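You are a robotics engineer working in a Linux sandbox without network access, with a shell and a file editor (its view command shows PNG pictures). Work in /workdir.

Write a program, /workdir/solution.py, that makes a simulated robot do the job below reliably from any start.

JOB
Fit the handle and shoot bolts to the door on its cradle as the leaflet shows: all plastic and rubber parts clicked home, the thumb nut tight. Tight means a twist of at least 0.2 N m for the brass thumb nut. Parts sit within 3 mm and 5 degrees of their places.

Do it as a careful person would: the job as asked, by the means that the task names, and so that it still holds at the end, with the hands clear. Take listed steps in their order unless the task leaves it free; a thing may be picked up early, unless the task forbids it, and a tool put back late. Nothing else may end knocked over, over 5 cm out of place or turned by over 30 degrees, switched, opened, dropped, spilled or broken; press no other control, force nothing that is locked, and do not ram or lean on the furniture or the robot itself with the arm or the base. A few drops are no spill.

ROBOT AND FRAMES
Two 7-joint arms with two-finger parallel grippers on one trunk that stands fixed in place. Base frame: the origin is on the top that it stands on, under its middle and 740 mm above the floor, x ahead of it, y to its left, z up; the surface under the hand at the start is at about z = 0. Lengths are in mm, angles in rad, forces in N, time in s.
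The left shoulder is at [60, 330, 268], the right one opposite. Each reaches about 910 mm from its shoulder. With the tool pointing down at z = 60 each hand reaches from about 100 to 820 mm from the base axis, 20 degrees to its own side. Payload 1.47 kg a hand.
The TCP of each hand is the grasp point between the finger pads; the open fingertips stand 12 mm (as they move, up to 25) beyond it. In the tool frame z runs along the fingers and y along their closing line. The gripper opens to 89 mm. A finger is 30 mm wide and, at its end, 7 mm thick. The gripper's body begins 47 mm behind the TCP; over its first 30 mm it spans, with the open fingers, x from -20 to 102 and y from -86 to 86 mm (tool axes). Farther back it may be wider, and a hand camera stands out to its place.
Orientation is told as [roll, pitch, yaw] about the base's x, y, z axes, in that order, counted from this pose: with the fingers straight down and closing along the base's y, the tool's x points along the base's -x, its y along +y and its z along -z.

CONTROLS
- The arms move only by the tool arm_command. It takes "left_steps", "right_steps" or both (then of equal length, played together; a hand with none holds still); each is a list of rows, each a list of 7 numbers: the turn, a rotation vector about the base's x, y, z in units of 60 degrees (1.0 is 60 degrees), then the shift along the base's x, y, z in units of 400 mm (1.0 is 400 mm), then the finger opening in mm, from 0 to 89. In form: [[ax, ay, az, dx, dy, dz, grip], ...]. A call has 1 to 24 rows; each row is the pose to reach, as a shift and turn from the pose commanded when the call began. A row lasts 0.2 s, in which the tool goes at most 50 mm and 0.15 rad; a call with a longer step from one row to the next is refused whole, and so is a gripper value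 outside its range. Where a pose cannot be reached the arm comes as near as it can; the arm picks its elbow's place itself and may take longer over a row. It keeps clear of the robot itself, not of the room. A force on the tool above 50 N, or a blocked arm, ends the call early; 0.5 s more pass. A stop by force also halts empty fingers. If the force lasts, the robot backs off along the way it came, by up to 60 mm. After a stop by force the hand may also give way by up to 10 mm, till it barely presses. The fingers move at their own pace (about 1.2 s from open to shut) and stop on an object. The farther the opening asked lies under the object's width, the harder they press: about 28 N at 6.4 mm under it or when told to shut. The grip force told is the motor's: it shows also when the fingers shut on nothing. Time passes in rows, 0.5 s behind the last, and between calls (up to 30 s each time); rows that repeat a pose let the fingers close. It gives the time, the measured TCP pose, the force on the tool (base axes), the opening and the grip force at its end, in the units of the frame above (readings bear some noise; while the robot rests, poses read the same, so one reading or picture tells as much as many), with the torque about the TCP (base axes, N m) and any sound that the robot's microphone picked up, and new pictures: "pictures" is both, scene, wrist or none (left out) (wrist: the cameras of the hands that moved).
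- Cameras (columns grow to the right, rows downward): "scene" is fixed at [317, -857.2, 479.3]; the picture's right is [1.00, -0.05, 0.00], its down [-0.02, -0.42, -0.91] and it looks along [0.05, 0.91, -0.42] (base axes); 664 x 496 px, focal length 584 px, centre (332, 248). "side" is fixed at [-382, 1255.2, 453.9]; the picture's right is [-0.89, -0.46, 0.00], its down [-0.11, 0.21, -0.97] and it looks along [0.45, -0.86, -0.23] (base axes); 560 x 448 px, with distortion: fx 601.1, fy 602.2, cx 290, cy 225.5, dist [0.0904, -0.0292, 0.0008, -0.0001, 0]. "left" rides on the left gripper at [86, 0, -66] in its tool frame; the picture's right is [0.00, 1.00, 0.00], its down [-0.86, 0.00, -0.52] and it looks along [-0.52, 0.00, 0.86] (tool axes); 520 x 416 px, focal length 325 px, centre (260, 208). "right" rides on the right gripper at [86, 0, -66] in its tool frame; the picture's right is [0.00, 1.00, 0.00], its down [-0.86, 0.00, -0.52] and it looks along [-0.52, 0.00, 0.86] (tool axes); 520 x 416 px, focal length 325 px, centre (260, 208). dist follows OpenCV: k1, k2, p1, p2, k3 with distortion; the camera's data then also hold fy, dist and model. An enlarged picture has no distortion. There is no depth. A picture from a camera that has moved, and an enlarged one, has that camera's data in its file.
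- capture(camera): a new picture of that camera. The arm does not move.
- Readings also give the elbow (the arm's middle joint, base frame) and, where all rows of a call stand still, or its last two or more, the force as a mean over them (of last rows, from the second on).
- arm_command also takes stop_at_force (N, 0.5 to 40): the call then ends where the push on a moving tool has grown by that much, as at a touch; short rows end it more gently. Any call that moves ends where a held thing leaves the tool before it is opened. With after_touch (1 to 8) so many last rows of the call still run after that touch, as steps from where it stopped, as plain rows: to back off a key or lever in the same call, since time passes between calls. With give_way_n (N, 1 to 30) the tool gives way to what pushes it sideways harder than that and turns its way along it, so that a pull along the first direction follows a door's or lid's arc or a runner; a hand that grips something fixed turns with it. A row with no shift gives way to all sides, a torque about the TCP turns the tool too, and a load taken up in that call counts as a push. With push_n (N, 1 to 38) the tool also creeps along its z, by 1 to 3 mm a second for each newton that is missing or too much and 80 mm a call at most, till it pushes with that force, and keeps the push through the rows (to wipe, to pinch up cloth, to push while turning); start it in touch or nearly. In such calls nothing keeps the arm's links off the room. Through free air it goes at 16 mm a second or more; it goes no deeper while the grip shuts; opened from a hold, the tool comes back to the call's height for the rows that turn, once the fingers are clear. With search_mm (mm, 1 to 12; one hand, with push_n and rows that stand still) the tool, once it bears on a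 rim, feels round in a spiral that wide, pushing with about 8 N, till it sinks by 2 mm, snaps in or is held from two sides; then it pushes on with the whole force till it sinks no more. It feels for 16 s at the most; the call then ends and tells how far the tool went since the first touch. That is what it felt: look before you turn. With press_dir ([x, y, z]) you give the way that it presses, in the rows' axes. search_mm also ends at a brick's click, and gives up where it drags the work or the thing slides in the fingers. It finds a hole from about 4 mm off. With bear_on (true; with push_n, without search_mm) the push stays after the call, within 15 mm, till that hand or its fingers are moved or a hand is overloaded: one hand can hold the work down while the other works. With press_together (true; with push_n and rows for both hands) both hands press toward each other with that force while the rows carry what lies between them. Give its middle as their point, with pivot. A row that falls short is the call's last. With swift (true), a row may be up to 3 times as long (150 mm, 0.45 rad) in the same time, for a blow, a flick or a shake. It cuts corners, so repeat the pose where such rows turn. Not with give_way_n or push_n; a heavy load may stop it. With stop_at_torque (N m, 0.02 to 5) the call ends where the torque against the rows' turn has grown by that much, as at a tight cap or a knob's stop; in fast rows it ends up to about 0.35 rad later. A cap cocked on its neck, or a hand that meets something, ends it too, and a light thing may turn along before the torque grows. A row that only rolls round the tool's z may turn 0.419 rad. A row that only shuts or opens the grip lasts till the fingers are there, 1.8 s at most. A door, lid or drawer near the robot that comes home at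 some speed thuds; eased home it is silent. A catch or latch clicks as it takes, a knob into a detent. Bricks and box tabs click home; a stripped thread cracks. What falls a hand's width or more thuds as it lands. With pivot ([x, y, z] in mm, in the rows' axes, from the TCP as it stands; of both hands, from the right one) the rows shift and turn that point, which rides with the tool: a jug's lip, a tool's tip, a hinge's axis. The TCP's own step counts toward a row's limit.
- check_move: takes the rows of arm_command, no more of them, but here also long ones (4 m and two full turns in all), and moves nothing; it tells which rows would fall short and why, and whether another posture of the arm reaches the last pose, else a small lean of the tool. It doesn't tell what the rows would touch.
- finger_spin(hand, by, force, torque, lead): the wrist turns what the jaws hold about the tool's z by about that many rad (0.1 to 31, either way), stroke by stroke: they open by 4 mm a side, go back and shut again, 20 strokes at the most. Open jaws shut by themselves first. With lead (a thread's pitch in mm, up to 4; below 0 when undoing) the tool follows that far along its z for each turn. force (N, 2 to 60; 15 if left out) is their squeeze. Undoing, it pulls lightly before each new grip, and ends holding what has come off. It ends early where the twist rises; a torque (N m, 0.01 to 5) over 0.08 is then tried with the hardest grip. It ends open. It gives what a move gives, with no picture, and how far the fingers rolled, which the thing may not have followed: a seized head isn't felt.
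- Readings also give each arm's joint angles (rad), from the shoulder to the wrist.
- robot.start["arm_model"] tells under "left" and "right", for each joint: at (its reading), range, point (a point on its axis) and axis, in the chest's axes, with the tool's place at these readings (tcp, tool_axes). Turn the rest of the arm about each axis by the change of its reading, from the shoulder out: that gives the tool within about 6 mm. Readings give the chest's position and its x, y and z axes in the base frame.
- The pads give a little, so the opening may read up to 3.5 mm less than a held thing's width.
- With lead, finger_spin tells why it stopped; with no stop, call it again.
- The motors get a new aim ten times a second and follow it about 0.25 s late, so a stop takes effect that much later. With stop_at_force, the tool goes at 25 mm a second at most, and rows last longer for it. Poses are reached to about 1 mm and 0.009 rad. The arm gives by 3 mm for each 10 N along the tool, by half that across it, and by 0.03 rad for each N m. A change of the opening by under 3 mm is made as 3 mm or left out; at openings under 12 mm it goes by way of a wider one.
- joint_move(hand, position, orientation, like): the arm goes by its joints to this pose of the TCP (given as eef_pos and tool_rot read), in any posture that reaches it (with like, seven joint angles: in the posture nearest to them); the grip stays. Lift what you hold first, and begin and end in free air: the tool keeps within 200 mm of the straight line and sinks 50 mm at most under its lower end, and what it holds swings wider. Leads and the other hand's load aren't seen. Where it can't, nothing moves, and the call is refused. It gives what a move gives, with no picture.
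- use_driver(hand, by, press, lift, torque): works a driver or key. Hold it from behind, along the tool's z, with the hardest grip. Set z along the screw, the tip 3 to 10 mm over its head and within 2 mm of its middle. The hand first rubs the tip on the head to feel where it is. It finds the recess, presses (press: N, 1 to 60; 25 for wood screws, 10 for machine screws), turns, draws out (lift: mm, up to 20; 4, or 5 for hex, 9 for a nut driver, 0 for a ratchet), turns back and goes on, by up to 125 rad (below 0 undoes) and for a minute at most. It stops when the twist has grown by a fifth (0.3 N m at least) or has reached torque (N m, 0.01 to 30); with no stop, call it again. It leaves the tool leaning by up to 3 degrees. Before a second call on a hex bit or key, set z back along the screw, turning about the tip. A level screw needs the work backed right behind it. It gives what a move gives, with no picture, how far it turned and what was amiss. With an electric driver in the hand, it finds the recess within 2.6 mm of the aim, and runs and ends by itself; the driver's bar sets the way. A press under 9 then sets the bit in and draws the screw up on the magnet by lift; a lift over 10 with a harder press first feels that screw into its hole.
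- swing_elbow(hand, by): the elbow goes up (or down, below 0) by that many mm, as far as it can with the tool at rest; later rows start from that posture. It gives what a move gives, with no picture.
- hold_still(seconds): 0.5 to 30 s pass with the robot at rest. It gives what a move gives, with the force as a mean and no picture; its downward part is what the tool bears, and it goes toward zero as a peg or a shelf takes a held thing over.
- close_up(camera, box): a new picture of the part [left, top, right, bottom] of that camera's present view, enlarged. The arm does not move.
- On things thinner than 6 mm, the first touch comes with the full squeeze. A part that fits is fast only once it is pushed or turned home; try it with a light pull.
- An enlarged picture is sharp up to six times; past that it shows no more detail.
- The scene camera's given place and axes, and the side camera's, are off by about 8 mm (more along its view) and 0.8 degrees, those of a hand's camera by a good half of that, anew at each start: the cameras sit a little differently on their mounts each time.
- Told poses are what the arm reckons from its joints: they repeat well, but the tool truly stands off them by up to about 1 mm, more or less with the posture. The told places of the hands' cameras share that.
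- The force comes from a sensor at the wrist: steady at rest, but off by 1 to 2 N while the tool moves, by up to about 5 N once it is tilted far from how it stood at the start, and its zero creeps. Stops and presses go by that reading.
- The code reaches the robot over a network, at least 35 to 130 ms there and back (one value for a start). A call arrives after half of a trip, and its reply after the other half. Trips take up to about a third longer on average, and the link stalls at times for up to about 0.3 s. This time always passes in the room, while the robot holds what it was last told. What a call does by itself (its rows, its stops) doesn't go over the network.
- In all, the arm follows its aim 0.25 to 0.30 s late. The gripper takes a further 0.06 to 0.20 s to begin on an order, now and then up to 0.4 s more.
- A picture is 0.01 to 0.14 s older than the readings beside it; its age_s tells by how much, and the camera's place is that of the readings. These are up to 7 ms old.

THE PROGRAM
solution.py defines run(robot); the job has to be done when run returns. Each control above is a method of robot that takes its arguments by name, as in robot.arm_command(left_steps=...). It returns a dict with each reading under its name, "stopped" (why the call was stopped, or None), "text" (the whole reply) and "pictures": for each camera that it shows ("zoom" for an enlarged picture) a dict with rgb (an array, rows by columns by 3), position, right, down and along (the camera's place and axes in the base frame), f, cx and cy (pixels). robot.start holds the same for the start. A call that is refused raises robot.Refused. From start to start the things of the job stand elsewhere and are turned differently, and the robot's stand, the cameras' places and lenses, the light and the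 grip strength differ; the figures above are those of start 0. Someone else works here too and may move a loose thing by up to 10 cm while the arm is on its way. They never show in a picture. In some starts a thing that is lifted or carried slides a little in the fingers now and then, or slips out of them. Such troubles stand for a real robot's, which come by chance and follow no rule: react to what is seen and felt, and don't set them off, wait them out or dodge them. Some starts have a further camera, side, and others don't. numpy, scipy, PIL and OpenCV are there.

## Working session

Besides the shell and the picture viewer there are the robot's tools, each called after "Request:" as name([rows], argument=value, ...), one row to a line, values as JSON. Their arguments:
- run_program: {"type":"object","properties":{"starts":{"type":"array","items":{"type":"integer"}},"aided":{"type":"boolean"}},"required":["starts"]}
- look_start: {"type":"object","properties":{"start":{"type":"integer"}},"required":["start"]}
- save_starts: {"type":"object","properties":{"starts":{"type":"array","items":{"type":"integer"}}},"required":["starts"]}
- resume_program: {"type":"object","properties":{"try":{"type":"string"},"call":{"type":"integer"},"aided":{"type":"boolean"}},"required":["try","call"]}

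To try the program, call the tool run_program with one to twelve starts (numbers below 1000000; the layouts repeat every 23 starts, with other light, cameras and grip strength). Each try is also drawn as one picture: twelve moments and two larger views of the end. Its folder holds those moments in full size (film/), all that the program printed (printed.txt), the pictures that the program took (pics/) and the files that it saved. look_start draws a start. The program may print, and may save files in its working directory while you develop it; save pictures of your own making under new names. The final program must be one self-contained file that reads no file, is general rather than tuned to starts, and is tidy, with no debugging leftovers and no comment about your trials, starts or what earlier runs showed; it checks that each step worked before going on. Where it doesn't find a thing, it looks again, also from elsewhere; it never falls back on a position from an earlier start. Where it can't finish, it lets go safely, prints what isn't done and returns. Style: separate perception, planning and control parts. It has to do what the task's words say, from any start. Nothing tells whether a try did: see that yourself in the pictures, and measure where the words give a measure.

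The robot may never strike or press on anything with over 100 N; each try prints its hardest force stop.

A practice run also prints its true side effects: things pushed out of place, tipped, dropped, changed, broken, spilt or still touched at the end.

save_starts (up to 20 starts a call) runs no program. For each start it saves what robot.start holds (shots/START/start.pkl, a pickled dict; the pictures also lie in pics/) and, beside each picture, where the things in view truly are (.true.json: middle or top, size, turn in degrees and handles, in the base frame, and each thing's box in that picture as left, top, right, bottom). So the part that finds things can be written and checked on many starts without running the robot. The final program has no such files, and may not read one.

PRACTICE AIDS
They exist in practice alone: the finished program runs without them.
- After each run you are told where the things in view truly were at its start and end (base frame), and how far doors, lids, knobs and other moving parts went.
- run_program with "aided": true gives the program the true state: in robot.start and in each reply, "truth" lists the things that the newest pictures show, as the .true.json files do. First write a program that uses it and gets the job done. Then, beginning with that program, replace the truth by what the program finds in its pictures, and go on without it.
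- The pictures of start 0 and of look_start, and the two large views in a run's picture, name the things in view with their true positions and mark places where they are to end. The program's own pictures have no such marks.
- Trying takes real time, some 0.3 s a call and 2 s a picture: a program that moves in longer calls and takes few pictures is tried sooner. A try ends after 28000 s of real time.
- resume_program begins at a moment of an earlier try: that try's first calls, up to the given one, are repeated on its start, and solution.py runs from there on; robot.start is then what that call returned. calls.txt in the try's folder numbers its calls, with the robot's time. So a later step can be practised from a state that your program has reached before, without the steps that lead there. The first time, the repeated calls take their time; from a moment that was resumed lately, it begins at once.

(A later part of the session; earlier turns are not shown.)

```bash
cd /workdir && cat src/35_bench.py && cat dev/v.py
```

```text
FLAT = (0.001, 0.001, 0.05, 6, 6, 0.5)
RESTING = (0.015, 0.015, 0.2, 3, 3, 0.2)
FREE = (0.3, 0.3, 0.3, 4, 4, 4)


def tones(colours):
    """Redness, yellowness and lightness, on scales that don't depend on the exposure."""
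    red, green, blue = np.moveaxis(np.log(colours + 5.0), -1, 0)
    return np.stack([red - green, green - blue, np.log(colours.mean(axis=-1) + 5)], axis=-1)


def outline_share(kind, T, view, others=None):
    """The share of a part's outline along which a view shows its colour inside and another outside."""
    points, tangents = edges_in_sight(kind.shape, T, view, others)
    step = unit(np.cross(tangents, points - view.eye)) * max(1.0, 2.3 * view.pixel_size(T[:3, 3]))
    body = kind.shape.solids.placed(T)
    ahead, behind = (body.hide(2 * (points + k * step) - view.eye, view.eye) for k in (1, -1))
    rim = ahead != behind
    if rim.sum() < 6:
        return 0.0
    inward = np.where(ahead[rim, None], step[rim], -step[rim])
    inside, outside = (tones(view.colours(points[rim] + k * inward)) for k in (1, -1))
    distinct = np.linalg.norm(inside - outside, axis=1) > 0.13
    inside[:, 2] -= outside[:, 2]
    return float(np.mean(distinct & np.all((inside > kind.colour.low) & (inside < kind.colour.high), axis=1)))


def blobs(kind, view, count):
    """Pixels where something of a part's size and colour stands out from its ground, the clearest first."""
    cell = kind.radius / 6
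    small, free = view.shrunk(min(view.pixel_size(view.on_level(view.size / 2, 10)[0]) / cell, 1.0))
    ground = cv2.medianBlur(np.clip(small, 0, 255).astype(np.uint8), 25)
    tone = tones(cv2.GaussianBlur(small, (0, 0), 1.6))
    tone[..., 2] -= tones(ground)[..., 2]
    fits = np.all((tone > np.subtract(kind.colour.low, 0.08)) & (tone < np.add(kind.colour.high, 0.08)), axis=2)
    tone[..., :2] -= tones(ground)[..., :2]
    response = np.maximum(tone @ kind.colour.contrast, 0).astype(np.float32) * fits
    response = (cv2.GaussianBlur(response, (0, 0), 2.0) - cv2.GaussianBlur(response, (0, 0), 6.0)) * free
    rows, columns = np.nonzero((response > 0.07) & (response == cv2.dilate(response, np.ones((9, 9)))))
    order = np.argsort(-response[rows, columns])[:count]
    return (np.c_[columns, rows][order] + 0.5) * view.size / small.shape[1::-1] - 0.5


def best_fit(shape, poses, views, slack, reaches, others=None):
    fits = [fit(shape, T, views, slack, reaches, others) for T in poses]
    return max(fits, key=lambda f: f.score * f.seen / (f.seen + 25), default=Fit(np.eye(4), 0.0, 0))


def likeliest(kind, poses, views, slack, reaches, others):
    """Of the fits of a part that begin at some poses, the one that edges, colour and room bear out best."""
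    def weight(found):
        share = np.mean([outline_share(kind, found.pose, view, others) for view in views])
        sunk = np.mean(others.clearance(apply(found.pose, kind.shape.points)) < -1.5)
        shown = found.seen / (found.seen + 2 * kind.radius * len(views))
        return found.score * (0.6 + share) * shown * max(1 - 5 * sunk, 0.6)

    return max((fit(kind.shape, T, views, slack, reaches, others) for T in poses), key=weight)


def find_flat(shape, views, centre, half_x, half_y, yaws, others=None, cell=3.0):
    """Looks in a region of the bench for a thing that stands flat."""
    poses = []
    for view in views:
        shifts = grid((0, 0, 0), half_x, half_y, cell)
        shifts = shifts[view.covers(shifts + centre, -100)]
        if len(shifts):
            poses += search(shape, [at(*centre, yaw) for yaw in yaws], view, shifts, cell, 2)
    return best_fit(shape, poses, views, FLAT, (2 * cell, cell, 1.5, 0.8), others)


def find_door(view, centre, half_x, half_y):
    """Looks for the door around a point, allowing for a camera that sits off its told place."""
    guesses = [at(*centre, yaw) for yaw in np.arange(-4, 5) * 0.05]
    poses = search(DOOR, guesses, view, grid((0, 0, 0), half_x, half_y, 4.0), 4.0, 2)
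    return best_fit(DOOR, poses, [view], (0.03, 0.03, 0.05, 8, 8, 15), (8, 5, 3, 1.5, 0.8))


def guesses_at(kind, rests, view, pixel, ground):
    """Poses of a part whose middle shows at a pixel, for each way to lie on the ground."""
    step = min(0.26, 5 / kind.radius)
    placed = [(T, view.on_level(pixel, ground + apply(T, kind.middle)[2])[0]) for T in rests]
    return [shifted(spun, (x, y, ground)) for T, (x, y, _) in placed for spun in kind.spun(T, step)]


def merit(kind, T, views, others):
    """How well the views that show a place bear out a part there, by its edges and by its colour."""
    marks, others = [(0.0, 1e-3)], others.near(apply(T, kind.middle), kind.radius + 100)
    for view in views:
        if view.covers(apply(T, kind.middle)):
            poses = search(kind.shape, [T], view, grid((0, 0, 0), 7, 7, 1.0), 1.0, 1)
            found = best_fit(kind.shape, poses, [view], RESTING, (1.5,), others)
            share = outline_share(kind, found.pose, view, others)
            marks.append((found.score * share * min(found.seen / 70, 1), found.seen))
    marks, weights = np.transpose(marks)
    return float(np.average(marks, weights=weights))


def pose_from_one(kind, hint, view, others):
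    """The pose of a part that lies in a usual way near a hinted pose, from a close view."""
    cell, poses = max(kind.radius / 40, 0.7), [hint]
    pixel, shifts = view.project(apply(hint, kind.middle)), grid((0, 0, 0), 18 * cell, 18 * cell, cell)
    levels, counts = np.unique(others.level_under(apply(hint, kind.shape.points) + 8 * Z).round(), return_counts=True)
    for ground in levels[np.argsort(-counts)[:3]]:
        poses += search(kind.shape, guesses_at(kind, kind.rests, view, pixel, ground), view, shifts, cell, 3)
    return likeliest(kind, poses, [view], RESTING, (3, 1.5, 0.8, 0.4), others)


def pose_from_two(kind, hints, views, others):
    """The pose of a part that lies in any way near the first of some hinted poses, from two close views."""
    point, cell = apply(hints[0], kind.middle), max(kind.radius / 30, 0.7)
    tilts = np.radians({BOLT: (0, 6, 12, 20), WASHER: (0, 15, 30, 45)}.get(kind, np.arange(0, 181, 22.5)))
    rests = [kind.lying(tilt, azimuth) for tilt in tilts for azimuth in (
        np.arange(0, 2 * PI / kind.folds, 0.45 / max(np.sin(tilt), 0.05)) if kind.folds else [PI / 2])]
    guesses = [shifted(T, point - apply(T, kind.middle))
               for rest in rests for T in kind.spun(rest, min(0.26, 7 / kind.radius))]
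    poses = list(hints)
    for first, second in (views, views[::-1]):
        ray = unit(point - first.eye)
        along = (np.arange(-25, 26)[:, None, None] * cell * ray + grid((0, 0, 0), cell, cell, cell)).reshape(-1, 3)
        for T in search(kind.shape, guesses, first, grid((0, 0, 0), 12 * cell, 12 * cell, cell), cell, 6):
            poses += search(kind.shape, [T], second, along, cell, 1)
    return likeliest(kind, poses, views, FREE, (4 * cell, 2.5 * cell, 1.5 * cell, 0.5), others)


def pose_in_hand(kind, T, tool, view):
    """The pose of a held part that was gripped at T, but may have slid between the fingers."""
    axes, reaches, pads = tool[:3, :3], (2.5, 1.2, 0.5), at(*apply(tool, (0, 0, 18)))

    def weight(found):
        slide = distance(found.pose @ inverse(T) @ pads, pads)
        share = outline_share(kind, found.pose, view)
        return found.score * np.sqrt(found.seen) * (0.6 + share) / (1 + (slide / 25) ** 2)

    firm = fit(kind.shape, T, [view], (0.015, 0.03, 0.015, 1, 1, 0.4), reaches, axes=axes)
    if firm.score > 0.6 and kind.misfit(firm.pose, T) < 1.5:
        return firm
    guesses = [pads @ pose(turn(a * axes[:, 1])) @ inverse(pads) @ shifted(T, aside * axes[:, 1])
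               for a in np.arange(-8, 9) * 0.08 for aside in (-1.2, 0, 1.2)]
    shifts = grid((0, 0, 0), 14, 14, 0.7)[:, [0, 2, 1]] @ axes.T
    slid = max((fit(kind.shape, guess, [view], (0.02, 0.1, 0.02, 3, 1, 3), reaches, axes=axes)
                for guess in [firm.pose] + search(kind.shape, guesses, view, shifts, 0.7, 5)), key=weight)
    return slid if weight(slid) > 1.12 * weight(firm) else firm


def seat_as_seen(seat, anchor, views, others):
    """A seat, shifted to where the views show the thing that it belongs to."""
    found = fit(anchor.shape, anchor.pose, views, (0.002, 0.002, 0.01 if anchor.kind is None else 0.03, 1.5, 1.5, 0.3),
                (3, 1.5, 0.8, 0.4), others)
    shift = (found.pose @ inverse(anchor.pose) @ seat - seat)[:3, 3] * (1, 1, 0)
    return shifted(seat, shift) if found.score > 0.25 and found.seen > 20 and np.linalg.norm(shift) < 5 else seat


class Thing:
    """A shape at a pose. A part has a kind, and is loose till it is fitted."""

    def __init__(self, shape, T, kind=None, score=1.0):
        self.shape, self.pose, self.kind, self.score = shape, T, kind, score
        self.loose = kind is not None
        self.views = []  # close views that show the part where it is now
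        self.failures = 0

    @property
    def middle(self):
        return apply(self.pose, self.kind.middle if self.kind else (0, 0, 0))

    @property
    def solids(self):
        return self.shape.solids.placed(self.pose)


class Bench:
    """What is known of the things on the bench."""

    def __init__(self):
        self.things, self.dismissed = [], []
        self.door = self.cradle = self.board = None
        self.foreign = robot_room() + unexplored_room()

    def add(self, *arguments):
        self.things.append(Thing(*arguments))
        return self.things[-1]

    def fitted(self, kind):
        return [t for t in self.things if t.kind is kind and not t.loose]

    def sightings(self, kind):
        """The loose parts of a kind that may be there, the surest first."""
        return sorted((t for t in self.things if t.kind is kind and t.loose), key=lambda t: -t.score)

    def loose(self, kinds=KINDS):
        """The surest sightings, as many of each kind as are still to be fitted."""
        return [t for kind in kinds for t in self.sightings(kind)[:kind.count - len(self.fitted(kind))]]

    def solids(self, without=(), loose=True):
        things = [t for t in self.things if not t.loose] + (self.loose() if loose else [])
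        return Solids(body for t in things if t not in without for body in t.solids.bodies) + self.foreign

    def in_work_place(self, points):
        """Which points lie on this job's stretch of the bench, clear of the things that aren't part of it."""
        offsets = points[:, 1] - self.cradle.pose[1, 3]
        clear = self.foreign.clearance(points * (1, 1, 0) + 10 * Z) > 4
        return clear & (offsets > -610) & (offsets < 520) & (points[:, 0] > -40)

    def dismiss(self, part):
        self.things.remove(part)
        self.dismissed.append(part)

    def _rivals(self, kind, middle):
        """The sightings that can't be true if a part of this kind has its middle there."""
        return [t for t in self.things if t.kind and (t.kind is kind or max(kind.radius, t.kind.radius) < 35)
                and np.linalg.norm(t.middle - middle) < 0.6 * min(kind.radius + t.kind.radius, 50)]

    def drop_doubles(self, part):
        doubles = [t for t in self._rivals(part.kind, part.middle) if t.loose and t is not part and t.score < 0.5]
        doubles += [t for t in self.sightings(part.kind) if t is not part and np.linalg.norm(t.middle - part.middle) < 8]
        self.things = [t for t in self.things if t not in doubles]

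    def _on_mark(self, point):
        """Whether a label or a hole lies there that can pass for a part."""
        marks = [apply(self.cradle.pose, (59, y, 0)) for y in range(-24, 25, 12)]
        marks += [apply(self.door.pose, (SPINDLE_X, 0, 0))]
        marks += [apply(self.board.pose, (30, 54, 0))] if self.board else []
        return any(np.linalg.norm((mark - point)[:2]) < 13 for mark in marks)

    def note(self, kind, T, views, others):
        """Takes a sighting of a part, unless something surer is known to be there."""
        middle = apply(T, kind.middle)
        usual = abs(T[2, 2] - kind.rests[0][2, 2]) < 0.2
        doubts = sum(t.kind is kind and np.linalg.norm(t.middle - middle) < 15 for t in self.dismissed)
        score = merit(kind, T, views, others) * (1.0 if usual else 0.75) * 0.5 ** (doubts + self._on_mark(middle))
        rivals = self._rivals(kind, middle)
        if score > 0.17 and all(t.loose and t.score < score for t in rivals):
            self.things = [t for t in self.things if t not in rivals]
            self.add(kind.shape, T, kind, score)

    def find_fixtures(self, views):
        """Finds the things that stand still around the cradle."""
        x, y, _ = self.cradle.pose[:3, 3]
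        self.foreign = robot_room() + next_bench_room().placed(at(y=y))
        square, others = (-0.05, 0, 0.05), self.solids()
        for centre, half_y in (((570, y - 40, 0), 200), ((540, y + 800, 0), 250)):
            found = find_flat(LEAFLET, views, centre, 90, half_y, np.arange(-3, 4) * 0.04, cell=4.0)
            if found.score > 0.3:
                self.foreign += LEAFLET.solids.placed(found.pose)
            else:
                self.foreign += LEAFLET.solids.placed(at(530, centre[1]))
        found = find_flat(OTHER_KIT, views, (x + 30, y + 600, 0), 120, 170, square)
        if found.score > 0.35:
            self.foreign += other_kit_room().placed(found.pose)
        found = find_flat(BOARD, views, (x + 20, y - 320, 0), 100, 120, square, others)
        if found.score > 0.3:
            self.board = self.add(BOARD, found.pose)
        found = find_flat(RACK, views, (330, y + 310, 0), 230, 120, np.arange(-12, 13) * 0.05, others)
        if found.score > 0.3:
            self.add(RACK, found.pose)

    def _blob_poses(self, kind, view, fixed):
        """Poses of a small part that may explain the spots of its colour in a view."""
        raised, tried = fixed.placed(at(z=6)), 0
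        for pixel in blobs(kind, view, 60):
            point = raised.first_hit(view.on_level(pixel, 6), view.eye)
            known = [t for t in self.things if t.kind and t.score > 0.55
                     and np.linalg.norm(view.project(t.middle) - pixel) * view.pixel_size(t.middle) < 11]
            if known or not self.in_work_place(point)[0] or tried >= kind.count + 7:
                continue
            tried, cell = tried + 1, max(view.pixel_size(point[0]), 0.9)
            near = fixed.near(point[0], 110)
            guesses = guesses_at(kind, kind.rests, view, pixel, near.level_under(point[0]))
            poses = search(kind.shape, guesses, view, grid((0, 0, 0), kind.radius / 2, kind.radius / 2, cell), cell, 3)
            yield best_fit(kind.shape, poses, [view], RESTING, (2.5, 1.2), near)

    def _edge_poses(self, kind, view, fixed, levels, rests):
        """Poses of a part that match the edges anywhere in a view."""
        cell = float(np.clip(kind.radius / 10, 1.2, 3.0))
        corners = view.on_level(view.size * np.array([(0.5, 0.5), (0, 0), (1, 1)]), 0)
        half = min(np.linalg.norm(corners[1:] - corners[0], axis=1).max(), 450)
        coarse = grid(corners[0], half, half, 5 * cell)
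        coarse = coarse[self.in_work_place(coarse)]
        ground = fixed.level_under(coarse + 90 * Z)
        for level in levels:
            shifts = coarse[(np.abs(ground - level) < 13) & view.covers(coarse + level * Z, 5)] - corners[0]
            shifts = (shifts[:, None] + grid((0, 0, 0), 2 * cell, 2 * cell, cell)).reshape(-1, 3)
            guesses = [shifted(T, corners[0] + level * Z)
                       for rest in rests for T in kind.spun(rest, 2 * cell / kind.radius)]
            for T in search(kind.shape, guesses, view, shifts, cell, 2 * kind.count + 2) if len(shifts) else ():
                yield fit(kind.shape, T, [view], (0.02, 0.02, 0.1, 6, 6, 0.5), (2 * cell, cell, 1.2), fixed)

    def scan(self, views, kinds, thorough=False):
        """Notes the loose parts of these kinds that the views show."""
        fixed = self.solids(loose=False)
        for rack in [t for t in self.things if t.shape is RACK and BOLT in kinds]:
            for y in (-23, 23):
                poses = [rack.pose @ at(0, y, 17.1, yaw) @ at(-BOLT.middle[0]) for yaw in (0, PI)]
                self.note(BOLT, best_fit(BOLT.shape, poses, views, FLAT, (5, 3, 1.5, 0.8)).pose, views, fixed)
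        for kind, view in itertools.product(kinds, views):
            wanting = len([t for t in self.loose([kind]) if t.score > 0.4]) + len(self.fitted(kind)) < kind.count
            fits = [self._blob_poses(kind, view, fixed)] if kind in SMALL_KINDS else []
            if wanting and thorough:
                levels = (0, 17, CRADLE_TOP + 20) if kind is BOLT else (0, BOARD_TOP, CRADLE_TOP + 2)
                fits.append(self._edge_poses(kind, view, fixed, levels, kind.rests))
            elif wanting and not fits:
                fits.append(self._edge_poses(kind, view, fixed, (17 if kind is BOLT else 0,), kind.rests[:1]))
            for found in itertools.chain(*fits):
                if found.score > 0.3 and found.seen > 25:
                    self.note(kind, found.pose, views, fixed)


"""v.py RUN START [from_t] [to_t] [level]: compact log. level 0: events only, 1: + fits, 2: all"""
import sys,re,glob
run,start=int(sys.argv[1]),sys.argv[2]
t0=float(sys.argv[3]) if len(sys.argv)>3 else 0; t1=float(sys.argv[4]) if len(sys.argv)>4 else 1e9
lv=int(sys.argv[5]) if len(sys.argv)>5 else 0
t=0
for l in open(glob.glob('/workdir/runs/%03d_start%s/out.txt'%(run,start))[0]):
    l=l.rstrip()
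    m=re.match(r'#\d+ t([\d.]+)',l)
    if m: t=float(m.group(1))
    if not t0<=t<=t1: continue
    l=re.sub(r",? ?'stops so far': '[^']*'",'',l).replace(' {}','')
    l=re.sub(r",? ?'hardest press of[^']*': '[^']*'",'',l).replace(' {}','').replace("'stop_at_force'",'saf').replace("'press_dir': [0, 0, -1], ",'').replace('it sank and bears again, or is held from two sides','sank').replace('bolt guide','guide'); l=re.sub(r'<bound method.*','',l); l=re.sub(r'(f\d+)_\w+',r'\1',l)
    if l.startswith('#'):
        odd='REFUSED' in l or 'heard' in l or re.search(r'g[\d.]+/\d+ +[a-zA-Z]{2}',l) and not re.search(r'STOP \d+ \(\w+ hand\): F *$',l)
        if lv>=2 or odd or lv==1 and ('STOP' in l or 'push_n' in l): print(l[:260])
    elif l.startswith('  >') or l.startswith('  seat'):
        if lv>=1: print(re.sub(r'^(  > \w+) \[.*?\] =',r'\1',l)[:200])
    elif l.startswith('  scan'):
        if lv>=1: print(l[:900].replace('bolt guide','guide').replace('shoot bolt','bolt').replace(', ',','))
    elif l.startswith('  < route') or l.startswith('  < journey') or l.startswith('  < placement'):
        print(re.sub(r' -> \[.*?\]','',l,count=1)[:230])
    elif l.startswith('==') or l.startswith('  <'):
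        if re.match(r'== (pick|place|lower|seat_under)',l) or re.match(r'  < \w+ True',l) or l.startswith('  < seat_under') : continue
        if lv>=1 or l.startswith('  <') and 'touch' not in l or re.match('== (recover|make_room)',l): print('%.0f'%t,l[:120])
    elif l.strip(): print('%.0f'%t,l[:250])
```

```bash
cd /workdir && python dev/v.py 27 4 1164 1765 1 | cut -c1-200 | head -150
```

```text
  > pose_from_one Fit([352.1 -588.9 7.8 y-83.5 t89.8] s0.79 n231) f209 share (0.99) misfit 1.1
  < journey (21.00 Grip(r [357.9 -595.8 29.5 y96.7 t135.0] w24/31 room1.5 hold[-5.0, -10.0, 5.0]) Grip(r [426.0 -520.0 29.5 y180.0 t180.0] w24/33 room3.9 hold[-5.0, -10.0, 5.0] -> [436.0 -525.0 8.9 y-
  > fit Fit([352.7 -588.0 7.8 y-83.4 t90.0] s0.83 n224) f210 share (0.99) misfit 1.1
#600 t1183.7 arm_c {saf: 5} r 358.2,-596.6,59.1 0.002,0.784,-1.456 F-1.4,-3.4,-1.9 g30.4/0 STOP 7 (right hand): F
1184 == recover right
1184 the fingers met something on their way to the buffer
1184 == inspect buffer@[352.1 -588.9 7.8 y-83.5 t89.8]
  > pose_from_one Fit([352.6 -588.6 7.8 y-83.4 t89.9] s0.76 n224) f211 share (0.94) misfit 0.7
  > pose_from_two Fit([352.6 -588.6 8.1 y-83.5 t89.4] s0.70 n455) f212 f213 share (0.94 1.00) misfit 0.4
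  < journey (18.34 Grip(r [377.7 -585.7 30.8 y-173.5 t125.6] w16/23 room0.6 hold[0.0, 7.7, 4.5]) Grip(r [268.7 -737.0 43.5 y165.0 t145.0] w16/25 room0.8 hold[-0.0, 7.7, 4.5] -> [290.4 -742.8 17.9 y75.
  > fit Fit([351.5 -588.1 8.0 y96.5 t89.6] s0.84 n215) f214 share (1.00) misfit 1.2
  > pose_in_hand Fit([293.9 -743.4 45.7 y75.2 t1.7] s0.76 n129) f215 share (0.58) misfit 4.5
  < placement None 0.1s
  < placement Grip(r [260.7 -846.5 35.9 y-149.9 t126.8] w16/25 room9.1 hold[-0.2, 11.7, 3.7]) 0.6s
  > pose_in_hand Fit([237.8 -857.4 33.5 y120.2 t89.3] s0.64 n158) f216 share (0.96) misfit 1.9
  > fit Fit([240.1 -859.3 7.9 y119.8 t90.3] s0.40 n214) f217 share (0.51) misfit 1.0
1230 == inspect buffer@[239.7 -858.5 7.9 y120.0 t90.0]
  > pose_from_one Fit([242.6 -858.2 7.8 y-59.8 t90.0] s0.81 n249) f218 share (0.92) misfit 3.0
  < journey (10.59 Grip(r [265.5 -844.8 27.8 y-149.8 t115.0] w16/32 room3.7 hold[0.0, 9.1, 3.3]) Grip(r [273.1 -752.8 44.5 y-150.0 t155.0] w16/25 room1.8 hold[-0.0, 9.1, 3.3] -> [290.4 -742.8 17.9 y12
  > fit Fit([241.7 -857.9 7.8 y120.0 t89.9] s0.76 n218) f219 share (1.00) misfit 0.9
  > pose_in_hand Fit([293.4 -739.7 45.1 y119.9 t0.0] s0.65 n168) f220 share (0.47) misfit 3.2
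  < placement Grip(r [270.7 -755.6 44.7 y-150.0 t154.9] w16/25 room2.0 hold[-1.2, 12.5, 3.5]) 0.1s
  > pose_in_hand Fit([290.2 -742.6 45.3 y119.9 t0.1] s0.69 n169) f221 share (0.55) misfit 0.4
  > fit Fit([320.9 -688.6 0.0 y-0.2 t0.0] s0.70 n167) f222
  seat shift [0.31 0.32 0.  ]
#646 t1252.5 arm_c {saf: 3} r 270.4,-755.4,46.6 0.0,-0.438,0.522 F-0.7,-0.7,0.8 g15.1/27 STOP 7 (right hand): F
#647 t1254.0 arm_c {'push_n': 6, 'give_way_n': 1.5} r 270.3,-755.5,46.6 -0.002,-0.44,0.524 F-0.3,-0.4,4.1 g15.1/28
#649 t1255.8 arm_c {saf: 3} r 270.2,-755.4,46.6 0.0,-0.438,0.522 F-0.7,-0.8,0.7 g15.1/28 STOP 1 (right hand): F
#650 t1266.8 arm_c {'push_n': 8, 'search_mm': 3} r 283.4,-752.8,43.4 -0.002,-0.445,0.55 F3.2,3.2,8.9 g15.1/28  {'the right tool went since the first touch': [13.1, 2.8, -3.2]}
  > fit Fit([290.6 -742.5 13.9 y120.0 t0.0] s0.03 n217) f223 share (0.05) misfit 0.1
1270 == inspect buffer@[290.7 -742.5 13.9 y120.0 t0.0]
  > pose_from_one Fit([297.9 -743.3 31.0 y-180.0 t179.9] s0.45 n172) f224 share (0.95) misfit 33.2
  > pose_from_two Fit([297.7 -742.7 14.1 y-0.0 t0.4] s0.67 n404) f225 f226 share (0.96 0.85) misfit 7.2
  > best_fit Fit([327.0 -688.3 -0.2 y0.2 t0.0] s0.71 n287) f227
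  < journey (1.37 Grip(r [295.9 -742.6 41.3 y180.0 t179.6] w16/32 room1.7 hold[0.0, 2.0, 1.5]) Grip(r [319.0 -523.7 93.7 y-179.9 t180.0] w16/25 room4.0 hold[-0.0, 2.0, 1.5] -> [321.0 -523.7 66.5 y90.1
  > fit Fit([298.0 -742.5 14.1 y90.0 t0.0] s0.82 n218) f228 share (0.94) misfit 0.4
  > pose_in_hand Fit([322.3 -523.8 92.9 y90.2 t0.5] s0.59 n131) f229 share (0.95) misfit 2.7
  < placement Grip(r [293.2 -687.0 47.0 y150.2 t179.8] w16/25 room7.4 hold[-0.6, 4.0, 3.5]) 0.1s
  > pose_in_hand Fit([297.7 -688.4 45.4 y60.4 t0.2] s0.63 n128) f230 share (0.90) misfit 0.2
  > fit Fit([327.9 -688.0 -0.2 y0.2 t0.0] s0.92 n112) f231
  seat shift [0.85 0.24 0.  ]
#677 t1297.8 arm_c {saf: 3} r 293.6,-686.3,48.5 0.0,-0.009,-0.522 F-0.2,-0.7,0.6 g15.1/28 STOP 7 (right hand): F
  > fit Fit([297.9 -688.1 13.8 y60.2 t0.0] s0.08 n218) f232 share (0.11) misfit 0.1
1300 == inspect buffer@[297.9 -688.2 13.8 y60.2 t0.0]
  > pose_from_one Fit([305.5 -689.0 21.8 y-107.9 t90.1] s0.80 n247) f233 share (0.98) misfit 30.7
  < journey (9.97 Grip(r [330.8 -697.1 39.5 y162.1 t114.9] w16/32 room1.6 hold[0.0, 6.8, 3.2]) Grip(r [279.6 -742.5 44.3 y-179.8 t155.0] w16/25 room1.7 hold[-0.0, 6.8, 3.2] -> [297.3 -742.4 17.8 y90.2
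  > fit Fit([304.9 -688.4 21.8 y72.1 t90.2] s0.82 n218) f234 share (0.93) misfit 0.9
  > pose_in_hand Fit([301.0 -741.9 45.5 y90.2 t0.9] s0.71 n130) f235 share (0.56) misfit 3.6
  < placement Grip(r [275.9 -743.1 44.3 y180.0 t154.5] w16/25 room1.5 hold[-0.3, 10.3, 3.3]) 0.1s
  > pose_in_hand Fit([297.0 -742.3 44.3 y90.2 t0.2] s0.72 n129) f236 share (0.56) misfit 0.2
  > fit Fit([328.1 -688.2 -0.1 y0.1 t0.0] s0.82 n68) f237
  seat shift [0.98 0.12 0.  ]
#696 t1322.3 arm_c {saf: 3} r 277.7,-743.0,46.6 0.014,-0.442,-0.002 F-0.3,-0.8,0.3 g15.1/29 STOP 7 (right hand): F
#697 t1323.7 arm_c {'push_n': 6, 'give_way_n': 1.5} r 277.7,-743.0,46.6 0.012,-0.443,0.0 F0.0,-0.3,3.5 g15.1/28
#699 t1325.5 arm_c {saf: 3} r 277.5,-743.0,46.6 0.014,-0.44,-0.002 F-0.3,-0.2,0.7 g15.1/28 STOP 1 (right hand): F
#700 t1339.0 arm_c {'push_n': 8, 'search_mm': 3} r 290.9,-737.4,43.4 0.011,-0.448,0.002 F-0.6,4.1,9.4 g15.1/28  {'the right tool went since the first touch': [13.3, 5.8, -3.1]}
  > fit Fit([298.2 -742.5 13.8 y90.2 t0.0] s0.08 n219) f238 share (0.23) misfit 0.2
1342 == inspect buffer@[298.2 -742.3 13.8 y90.2 t0.0]
  > pose_from_one Fit([304.5 -737.8 31.0 y180.0 t179.9] s0.50 n218) f239 share (0.95) misfit 33.3
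  > pose_from_two Fit([304.6 -737.3 14.3 y0.0 t0.7] s0.73 n435) f240 f241 share (0.96 0.93) misfit 31.1
  > best_fit Fit([335.6 -684.1 -0.1 y-1.5 t0.0] s0.81 n275) f242
  < journey (1.41 Grip(r [302.9 -736.6 41.5 y150.0 t179.3] w16/32 room1.7 hold[0.0, 2.0, 1.5]) Grip(r [319.0 -523.7 93.7 y-179.9 t180.0] w16/25 room4.0 hold[-0.0, 2.0, 1.5] -> [321.0 -523.7 66.5 y90.1
  > fit Fit([305.0 -737.2 14.3 y59.8 t0.3] s0.81 n218) f243 share (0.97) misfit 0.5
  > pose_in_hand Fit([323.2 -523.5 93.3 y89.9 t0.4] s0.62 n127) f244 share (0.96) misfit 2.8
  < placement Grip(r [301.5 -681.6 47.1 y148.5 t179.6] w16/25 room7.4 hold[-0.4, 4.4, 3.5]) 0.1s
  > pose_in_hand Fit([305.0 -684.0 44.2 y58.6 t0.5] s0.65 n129) f245 share (0.94) misfit 0.3
  > fit Fit([335.9 -683.7 -0.2 y-1.5 t0.0] s0.92 n110) f246
  seat shift [0.36 0.45 0.  ]
#727 t1369.1 arm_c {saf: 3} r 301.8,-680.8,48.3 0.008,-0.009,-0.555 F-0.1,-0.6,0.8 g15.1/28 STOP 8 (right hand): F
  > fit Fit([307.3 -682.9 13.9 y58.5 t0.1] s0.13 n219) f247 share (0.24) misfit 1.4
1371 == inspect buffer@[306.0 -682.9 13.9 y58.5 t0.0]
  > pose_from_one Fit([313.5 -685.4 21.8 y-108.0 t90.1] s0.78 n247) f248 share (0.98) misfit 31.0
  < journey (10.00 Grip(r [338.7 -693.6 39.4 y162.0 t114.9] w16/32 room1.5 hold[0.0, 6.8, 3.2]) Grip(r [286.5 -736.9 44.4 y178.5 t155.0] w16/25 room1.7 hold[-0.0, 6.8, 3.2] -> [304.2 -737.4 17.9 y88.5
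  > fit Fit([313.0 -684.7 21.8 y71.8 t90.3] s0.80 n218) f249 share (0.91) misfit 0.9
  > pose_in_hand Fit([306.1 -736.5 45.2 y88.3 t0.6] s0.61 n168) f250 share (0.52) misfit 2.5
  > fit Fit([336.5 -683.4 -0.1 y-1.6 t0.0] s0.85 n61) f251
  seat shift [0.83 0.76 0.  ]
#744 t1392.2 arm_c {saf: 3} r 285.5,-737.5,45.9 0.012,-0.438,-0.028 F-0.3,-0.5,0.4 g15.1/28 STOP 7 (right hand): F
#745 t1393.6 arm_c {'push_n': 6, 'give_way_n': 1.5} r 285.4,-737.6,45.8 0.01,-0.443,-0.024 F-0.4,0.6,5.4 g15.1/27
#747 t1395.4 arm_c {saf: 3} r 285.2,-737.4,45.9 0.012,-0.438,-0.028 F-0.3,-0.3,0.7 g15.1/28 STOP 1 (right hand): F
#748 t1409.3 arm_c {'push_n': 8, 'search_mm': 3} r 296.0,-729.0,43.5 0.007,-0.436,-0.014 F-3.1,6.4,12.7 g15.1/28  {'the right tool went since the first touch': [10.7, 8.4, -2.3]}
#750 t1411.3 arm_c {saf: 3} r 297.2,-732.5,45.4 0.009,-0.438,-0.016 F-0.1,-0.3,0.1 g15.1/28 STOP 1 (right hand): F
1411   < lower False 0.0s
  > pose_in_hand Fit([305.5 -736.2 46.1 y88.6 t8.0] s0.63 n162) f252 share (0.69) misfit 3.1
  < placement None 0.1s
  < placement Grip(r [259.4 -848.7 32.1 y-150.6 t123.2] w16/25 room6.1 hold[-1.2, 9.2, 0.5]) 0.7s
  > pose_in_hand Fit([239.6 -858.5 37.0 y119.7 t90.9] s0.65 n157) f253 share (0.98) misfit 3.9
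  < placement Grip(r [260.2 -849.0 28.9 y-150.3 t124.1] w16/25 room2.7 hold[-2.0, 5.7, 1.3]) 0.1s
  > pose_in_hand Fit([240.1 -859.2 32.8 y120.1 t90.2] s0.62 n160) f254 share (0.98) misfit 0.6
  > fit Fit([240.2 -858.9 7.8 y120.0 t90.2] s0.72 n214) f255 share (0.99) misfit 0.7
  > best_fit Fit([341.7 -676.2 -0.2 y-0.9 t0.0] s0.76 n308) f256
  < journey (10.27 Grip(r [263.2 -845.7 25.4 y-150.0 t114.8] w16/32 room1.4 hold[0.0, 6.8, 3.2]) Grip(r [298.2 -742.0 44.3 y-135.9 t155.0] w16/25 room1.7 hold[-0.0, 6.8, 3.2] -> [310.9 -729.7 17.8 y13
  > fit Fit([239.9 -858.5 7.8 y119.9 t90.1] s0.76 n218) f257 share (0.99) misfit 0.5
  > pose_in_hand Fit([313.4 -725.9 45.0 y134.1 t1.1] s0.68 n164) f258 share (0.71) misfit 4.2
  < placement Grip(r [296.4 -745.9 45.1 y-135.9 t155.9] w16/25 room2.5 hold[-1.5, 11.1, 3.9]) 0.2s
  > pose_in_hand Fit([311.2 -729.8 45.0 y134.1 t0.0] s0.66 n168) f259 share (0.72) misfit 0.5
  > fit Fit([342.5 -676.5 -0.1 y-0.8 t0.0] s0.77 n126) f260
  seat shift [ 0.84 -0.35  0.  ]
#784 t1448.9 arm_c {saf: 3} r 297.5,-745.9,46.9 0.005,-0.424,0.768 F-0.7,-0.3,1.0 g15.1/28 STOP 7 (right hand): F
#785 t1450.3 arm_c {'push_n': 6, 'give_way_n': 1.5} r 297.5,-746.1,46.9 0.002,-0.426,0.77 F-0.4,0.0,3.8 g15.1/28
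#787 t1452.1 arm_c {saf: 3} r 297.5,-746.1,46.9 0.005,-0.424,0.768 F-0.4,-0.1,0.6 g15.1/28 STOP 1 (right hand): F
#788 t1469.3 arm_c {'push_n': 8, 'search_mm': 3} r 305.7,-739.3,43.3 0.002,-0.424,0.789 F-1.3,4.3,10.1 g15.1/28  {'the right tool went since the first touch': [8.2, 6.9, -3.7]}
  > fit Fit([312.7 -730.3 13.9 y134.1 t0.1] s0.31 n218) f261 share (0.27) misfit 1.0
1472 == inspect buffer@[311.7 -730.1 13.8 y134.1 t0.0]
  > pose_from_one Fit([315.8 -728.4 31.0 y-180.0 t179.9] s0.53 n219) f262 share (0.97) misfit 31.9
  > best_fit Fit([345.7 -673.6 -0.0 y-0.7 t0.0] s0.77 n292) f263
  < journey (19.46 Grip(r [331.5 -724.2 39.9 y-164.8 t115.0] w16/32 room1.8 hold[0.0, -7.0, 1.9]) Grip(r [267.9 -851.0 30.1 y-150.0 t155.0] w16/25 room1.4 hold[0.0, -7.0, 1.9] -> [275.7 -846.5 13.9 y1
  > fit Fit([315.3 -727.3 31.0 y105.2 t179.5] s0.62 n112) f264 share (1.00) misfit 1.2
  > pose_in_hand Fit([284.6 -840.6 36.8 y120.1 t110.4] s0.66 n88) f265 share (0.54) misfit 13.4
  < placement None 0.0s
  < placement Grip(r [255.1 -859.2 35.8 y-150.1 t134.5] w16/25 room7.8 hold[-0.8, -8.1, -5.8]) 0.7s
  > pose_in_hand Fit([275.7 -846.2 50.5 y120.1 t90.0] s0.64 n85) f266 share (0.40) misfit 0.6
  > fit Fit([276.1 -847.2 7.8 y118.0 t90.0] s0.11 n219) f267 share (0.05) misfit 1.4
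1509 == inspect buffer@[275.7 -846.5 7.9 y120.0 t90.0]
  > pose_from_one Fit([281.6 -833.2 7.8 y109.8 t90.1] s0.80 n195) f268 share (1.00) misfit 31.5
  < journey (10.14 Grip(r [256.7 -842.2 25.5 y19.8 t114.9] w16/32 room1.4 hold[0.0, 6.8, 3.2]) Grip(r [330.5 -718.6 44.5 y29.3 t155.0] w16/25 room1.7 hold[-0.0, 6.8, 3.2] -> [315.1 -727.3 18.0 y-60.7 
  > fit Fit([282.9 -833.1 7.8 y-70.3 t90.1] s0.82 n221) f269 share (0.93) misfit 1.3
  > pose_in_hand Fit([311.7 -729.1 44.0 y-60.5 t1.0] s0.66 n142) f270 share (0.87) misfit 4.2
  < placement Grip(r [334.4 -716.9 44.4 y29.2 t154.2] w16/25 room1.5 hold[0.5, 10.7, 3.3]) 0.2s
  > pose_in_hand Fit([315.1 -727.5 44.6 y-60.5 t0.5] s0.66 n138) f271 share (0.85) misfit 0.5
  > fit Fit([345.5 -674.3 -0.0 y-0.8 t0.0] s0.69 n99) f272
  seat shift [-0.31 -0.58  0.  ]
#834 t1535.7 arm_c {saf: 3} r 333.6,-717.5,46.7 0.009,-0.44,-2.632 F0.8,-0.8,0.1 g15.1/28 STOP 7 (right hand): F
#835 t1537.1 arm_c {'push_n': 6, 'give_way_n': 1.5} r 333.7,-717.5,46.6 0.009,-0.447,-2.636 F-0.3,-0.3,5.3 g15.1/28
#837 t1538.9 arm_c {saf: 3} r 333.8,-717.5,46.6 0.007,-0.443,-2.633 F0.6,-0.9,0.0 g15.1/28 STOP 1 (right hand): F
#838 t1553.9 arm_c {'push_n': 8, 'search_mm': 3} r 341.3,-713.6,43.1 0.002,-0.436,-2.625 F0.0,1.0,5.3 g15.1/27  {'the right tool went since the first touch': [7.3, 3.9, -3.2]}
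  > fit Fit([315.4 -728.0 13.9 y-60.7 t0.0] s0.21 n216) f273 share (0.39) misfit 0.7
1557 == inspect buffer@[314.8 -727.8 14.0 y-60.7 t0.0]
  > pose_from_one Fit([325.7 -723.3 31.0 y180.0 t179.8] s0.44 n163) f274 share (1.00) misfit 34.2
  > pose_from_two Fit([325.5 -722.8 28.4 y180.0 t179.7] s0.62 n324) f275 f276 share (1.00 1.00) misfit 33.0
  > best_fit Fit([357.2 -668.8 0.1 y-2.1 t0.0] s0.82 n269) f277
  < journey (19.87 Grip(r [337.0 -711.3 39.7 y-135.0 t115.3] w16/32 room1.4 hold[-0.0, -6.9, -0.3]) Grip(r [270.0 -823.9 30.2 y30.0 t155.0] w16/25 room1.4 hold[0.0, -6.9, -0.3] -> [260.3 -829.5 13.9 y
  > fit Fit([324.7 -722.7 28.4 y135.0 t179.6] s0.64 n82) f278 share (1.00) misfit 0.9
#859 joint_move REFUSED it found no way there; nothing moved
  > pose_in_hand Fit([259.3 -829.6 40.5 y-59.7 t111.1] s0.61 n86) f279 share (0.80) misfit 5.5
  < placement None 0.0s
  < placement Grip(r [236.6 -842.2 35.2 y-150.5 t134.2] w16/25 room7.3 hold[0.7, -8.5, 1.5]) 0.7s
  > pose_in_hand Fit([255.9 -830.6 49.4 y120.0 t89.7] s0.64 n85) f280 share (0.45) misfit 6.4
  < placement Grip(r [232.4 -847.0 35.9 y-150.5 t134.4] w16/25 room8.0 hold[-1.3, -7.9, -4.6]) 0.0s
  > pose_in_hand Fit([251.6 -834.8 50.0 y119.9 t89.7] s0.65 n82) f281 share (0.39) misfit 0.9
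#874 t1614.0 arm_c {saf: 3} r 232.2,-846.6,28.9 0.003,-0.791,0.513 F-0.4,-0.3,0.7 g15.1/28 STOP 8 (right hand): F
  > fit Fit([252.3 -835.3 7.9 y119.5 t90.0] s0.08 n218) f282 share (0.03) misfit 1.2
1616 == inspect buffer@[251.7 -834.5 7.9 y120.0 t90.0]
  > pose_from_one Fit([264.6 -833.7 7.8 y134.8 t90.3] s0.79 n213) f283 share (1.00) misfit 29.7
  < journey (12.57 Grip(r [249.0 -849.3 29.3 y-135.2 t154.7] w16/32 room0.5 hold[0.0, 1.7, 11.1]) Grip(r [346.3 -716.9 40.1 y-167.1 t115.0] w16/25 room1.9 hold[-0.0, 1.7, 11.1] -> [325.3 -721.7 18.1 y
  > fit Fit([265.2 -832.8 7.8 y135.0 t90.2] s0.85 n218) f284 share (0.84) misfit 1.1
  > pose_in_hand Fit([322.7 -721.2 44.8 y103.3 t0.5] s0.61 n147) f285 share (0.88) misfit 2.4
  > fit Fit([356.0 -668.9 0.1 y-2.4 t0.0] s0.64 n112) f286
  seat shift [-1.45  0.08  0.  ]
  > fit Fit([323.9 -722.1 14.0 y102.9 t0.5] s0.81 n140) f287 share (1.00) misfit 0.6
```

```bash
cd /workdir && cat dev/show.py && python dev/show.py 27 4 229 230 235 236 220 285 && python dev/v.py 27 4 1640 1900 1 | cut -c1-220 | head -60
```

```text
"""show.py RUN START n n n ...: sheet of overlay frames -> /tmp/a.png"""
from PIL import Image
import glob,sys
run,start=int(sys.argv[1]),sys.argv[2]
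ims=[Image.open(glob.glob('/workdir/runs/%03d_start%s/f%03d_*'%(run,start,int(k)))[0]).resize((416,333)) for k in sys.argv[3:]]
c=min(len(ims),3 if len(ims)!=4 else 2); r=-(-len(ims)//c)
s=Image.new('RGB',(416*c,333*r))
for k,i in enumerate(ims): s.paste(i,((k%c)*416,(k//c)*333))
s.save('/tmp/a.png')
  > fit Fit([323.9 -722.1 14.0 y102.9 t0.5] s0.81 n140) f287 share (1.00) misfit 0.6
  < journey (1.48 Grip(r [322.2 -721.6 42.2 y162.9 t179.5] w16/32 room2.3 hold[0.0, 2.0, 2.5]) Grip(r [319.0 -523.7 94.7 y-179.9 t180.0] w16/25 room5.0 hold[0.0, 2.0, 2.5] -> [321.0 -523.7 66.5 y90.1 t0.0])) 2.7s
  > fit Fit([324.9 -722.3 14.0 y72.9 t0.2] s0.82 n218) f288 share (0.90) misfit 1.1
  > pose_in_hand Fit([323.5 -523.3 93.4 y90.1 t0.2] s0.62 n131) f289 share (0.92) misfit 3.0
  < placement Grip(r [323.2 -666.9 48.1 y162.9 t179.8] w16/25 room8.2 hold[-0.3, 4.2, 4.3]) 0.1s
  > pose_in_hand Fit([326.7 -667.8 45.0 y73.0 t0.3] s0.62 n128) f290 share (0.85) misfit 0.2
  > fit Fit([357.3 -668.2 -0.1 y-2.3 t0.0] s0.88 n131) f291
  seat shift [0.04 0.67 0.  ]
#910 t1661.2 arm_c {saf: 3} r 323.1,-665.7,49.2 0.0,-0.002,-0.297 F-0.2,-0.4,0.7 g15.1/28 STOP 8 (right hand): F
  > fit Fit([327.9 -667.2 14.1 y72.9 t0.1] s0.14 n218) f292 share (0.25) misfit 0.7
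1663 == inspect buffer@[327.3 -667.0 14.1 y72.9 t0.0]
  > pose_from_one Fit([334.7 -668.7 21.8 y-98.6 t90.1] s0.78 n246) f293 share (0.97) misfit 30.7
  < journey (10.40 Grip(r [360.9 -672.7 39.5 y171.3 t114.9] w16/32 room1.3 hold[0.0, 6.8, 3.2]) Grip(r [307.6 -721.0 44.6 y177.9 t155.0] w16/25 room1.7 hold[0.0, 6.8, 3.2] -> [325.3 -721.7 18.1 y87.9 t0.0])) 2.6s
  > fit Fit([334.0 -667.9 21.8 y81.2 t90.2] s0.82 n218) f294 share (0.97) misfit 1.1
  > pose_in_hand Fit([327.2 -720.8 45.6 y87.9 t0.3] s0.59 n169) f295 share (0.64) misfit 2.1
  > fit Fit([357.4 -668.5 0.0 y-2.3 t0.0] s0.85 n64) f296
  seat shift [-0.06  0.44  0.  ]
#927 t1684.4 arm_c {saf: 3} r 305.4,-721.0,46.4 0.009,-0.433,-0.038 F-0.1,-0.3,0.6 g15.1/28 STOP 7 (right hand): F
#928 t1685.8 arm_c {'push_n': 6, 'give_way_n': 1.5} r 305.3,-721.0,46.3 0.007,-0.438,-0.037 F-0.6,0.7,5.9 g15.1/28
#930 t1687.6 arm_c {saf: 3} r 305.2,-721.0,46.4 0.009,-0.433,-0.04 F0.0,-0.3,0.7 g15.1/28 STOP 1 (right hand): F
#931 t1698.5 arm_c {'push_n': 8, 'search_mm': 3} r 317.8,-717.9,43.4 0.002,-0.436,-0.032 F2.3,0.9,6.5 g15.1/28  {'the right tool went since the first touch': [12.6, 3.6, -3.1]}
  > fit Fit([324.7 -719.2 14.0 y87.9 t0.2] s0.18 n219) f297 share (0.23) misfit 2.2
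1702 == inspect buffer@[325.2 -721.2 14.1 y87.9 t0.0]
  > pose_from_one Fit([332.2 -719.2 31.0 y180.0 t179.9] s0.49 n218) f298 share (0.96) misfit 33.0
  > pose_from_two Fit([332.3 -718.5 14.6 y-0.0 t0.3] s0.64 n435) f299 f300 share (0.97 0.97) misfit 30.9
  > best_fit Fit([363.8 -665.4 0.1 y-1.9 t0.0] s0.80 n278) f301
  < journey (1.40 Grip(r [330.4 -718.9 41.8 y-165.0 t179.7] w16/32 room1.9 hold[-0.0, 2.0, 1.5]) Grip(r [319.0 -523.7 93.7 y-179.9 t180.0] w16/25 room4.0 hold[-0.0, 2.0, 1.5] -> [321.0 -523.7 66.5 y90.1 t0.0])) 2.7s
  > fit Fit([332.3 -718.3 14.6 y105.3 t0.3] s0.82 n218) f302 share (0.98) misfit 0.3
  > pose_in_hand Fit([322.4 -523.3 91.9 y90.2 t0.1] s0.58 n132) f303 share (0.96) misfit 2.8
  < placement Grip(r [330.5 -664.0 48.2 y163.1 t179.8] w16/25 room8.3 hold[-0.4, 3.3, 4.4]) 0.1s
  > pose_in_hand Fit([333.9 -664.6 44.7 y72.9 t0.1] s0.46 n174) f304 share (0.83) misfit 0.7
  > fit Fit([364.1 -665.2 -0.1 y-1.9 t0.0] s0.83 n128) f305
  seat shift [0.3  0.24 0.  ]
#958 t1729.4 arm_c {saf: 3} r 331.1,-663.9,48.3 0.005,-0.003,-0.288 F0.4,-0.4,0.0 g15.1/28 STOP 8 (right hand): F
  > fit Fit([334.0 -664.3 13.9 y73.1 t0.0] s0.80 n192) f306 share (0.88) misfit 0.2
  < journey (1.32 Grip(r [332.1 -663.7 42.1 y163.1 t180.0] w16/32 room2.3 hold[0.0, 2.0, 2.5]) Grip(r [319.0 -523.7 94.7 y-179.9 t180.0] w16/25 room5.0 hold[0.0, 2.0, 2.5] -> [321.0 -523.7 66.5 y90.1 t0.0])) 2.7s
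  > fit Fit([333.6 -664.1 13.9 y73.2 t0.1] s0.82 n185) f307 share (0.94) misfit 0.5
  > pose_in_hand Fit([320.9 -522.9 94.7 y90.4 t0.5] s0.52 n170) f308 share (0.94) misfit 1.5
  > fit Fit([274.8 -374.0 51.9 y0.3 t0.0] s0.70 n79) f309
  seat shift [ 0.52 -0.15  0.  ]
#972 t1747.1 arm_c {saf: 3} r 319.9,-525.1,97.9 0.009,0.005,-0.002 F0.0,-0.5,-0.3 g15.7/28 STOP 8 (right hand): F
#973 t1748.6 arm_c {'push_n': 6, 'give_way_n': 1.5} r 320.2,-524.8,93.6 0.005,0.011,0.009 F-2.3,1.6,7.2 g15.9/28
  > fit Fit([321.6 -524.3 65.4 y90.1 t0.5] s0.82 n218) f310 share (1.00) misfit 0.6
  > fit Fit([275.1 -374.1 51.8 y0.1 t0.0] s0.67 n70) f311
  seat shift [ 0.28 -0.4   0.  ]
1752 == press buffer@[321.6 -524.3 65.4 y90.1 t0.5] B[321.3 -524.1 64.0 y0.1 t0.0]
1752   < touch (right [321.3 -524.1 105.9 y180.0 t180.0]) 0.1s
#981 t1759.2 arm_c {'push_n': 37, 'give_way_n': 2} r 322.2,-524.8,105.4 -0.009,-0.006,0.007 F-3.0,0.7,36.2 g0.0/22  {'heard': 'snap'}
1762 == inspect buffer@[99.3 -758.4 7.9 y-161.9 t90.0]
  > pose_from_one Fit([98.7 -759.1 7.8 y-162.1 t90.0] s0.85 n222) f312 share (0.99) misfit 1.0
  < journey (12.28 Grip(r [105.5 -780.1 29.4 y-72.1 t155.0] w16/32 room0.6 hold[-0.0, 1.7, 11.1]) Grip(r [316.3 -733.2 40.1 y43.1 t115.0] w16/25 room1.9 hold[-0.0, 1.7, 11.1] -> [332.1 -718.4 18.1 y-46.9 t0.0])) 1.8s
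  > fit Fit([98.8 -758.7 7.8 y-162.2 t90.0] s0.79 n218) f313 share (0.99) misfit 0.5
  > pose_in_hand Fit([333.0 -716.9 44.5 y-47.2 t1.3] s0.75 n159) f314 share (0.81) misfit 2.6
  < placement Grip(r [315.7 -734.8 42.1 y44.4 t116.3] w16/25 room3.5 hold[0.8, -0.1, 12.7]) 0.1s
  > pose_in_hand Fit([332.5 -719.6 45.0 y-47.0 t0.5] s0.73 n133) f315 share (0.83) misfit 1.1
  > fit Fit([363.9 -665.3 0.2 y-1.9 t0.0] s0.75 n49) f316
  seat shift [0.12 0.17 0.  ]
#999 t1787.2 arm_c {saf: 3} r 315.6,-733.6,42.9 0.035,1.101,-2.36 F-0.8,-0.6,1.2 g15.7/28 STOP 7 (right hand): F
  > fit Fit([332.0 -717.6 14.1 y-46.9 t0.4] s0.81 n140) f317 share (0.73) misfit 0.7
  < journey (1.09 Grip(r [334.8 -715.0 43.3 y43.1 t179.6] w16/32 room3.4 hold[-0.0, 4.0, 3.5]) Grip(r [316.5 -223.7 95.7 y-179.9 t180.0] w16/25 room6.0 hold[-0.0, 4.0, 3.5] -> [320.5 -223.7 66.5 y90.1 t0.0])) 2.1s
```

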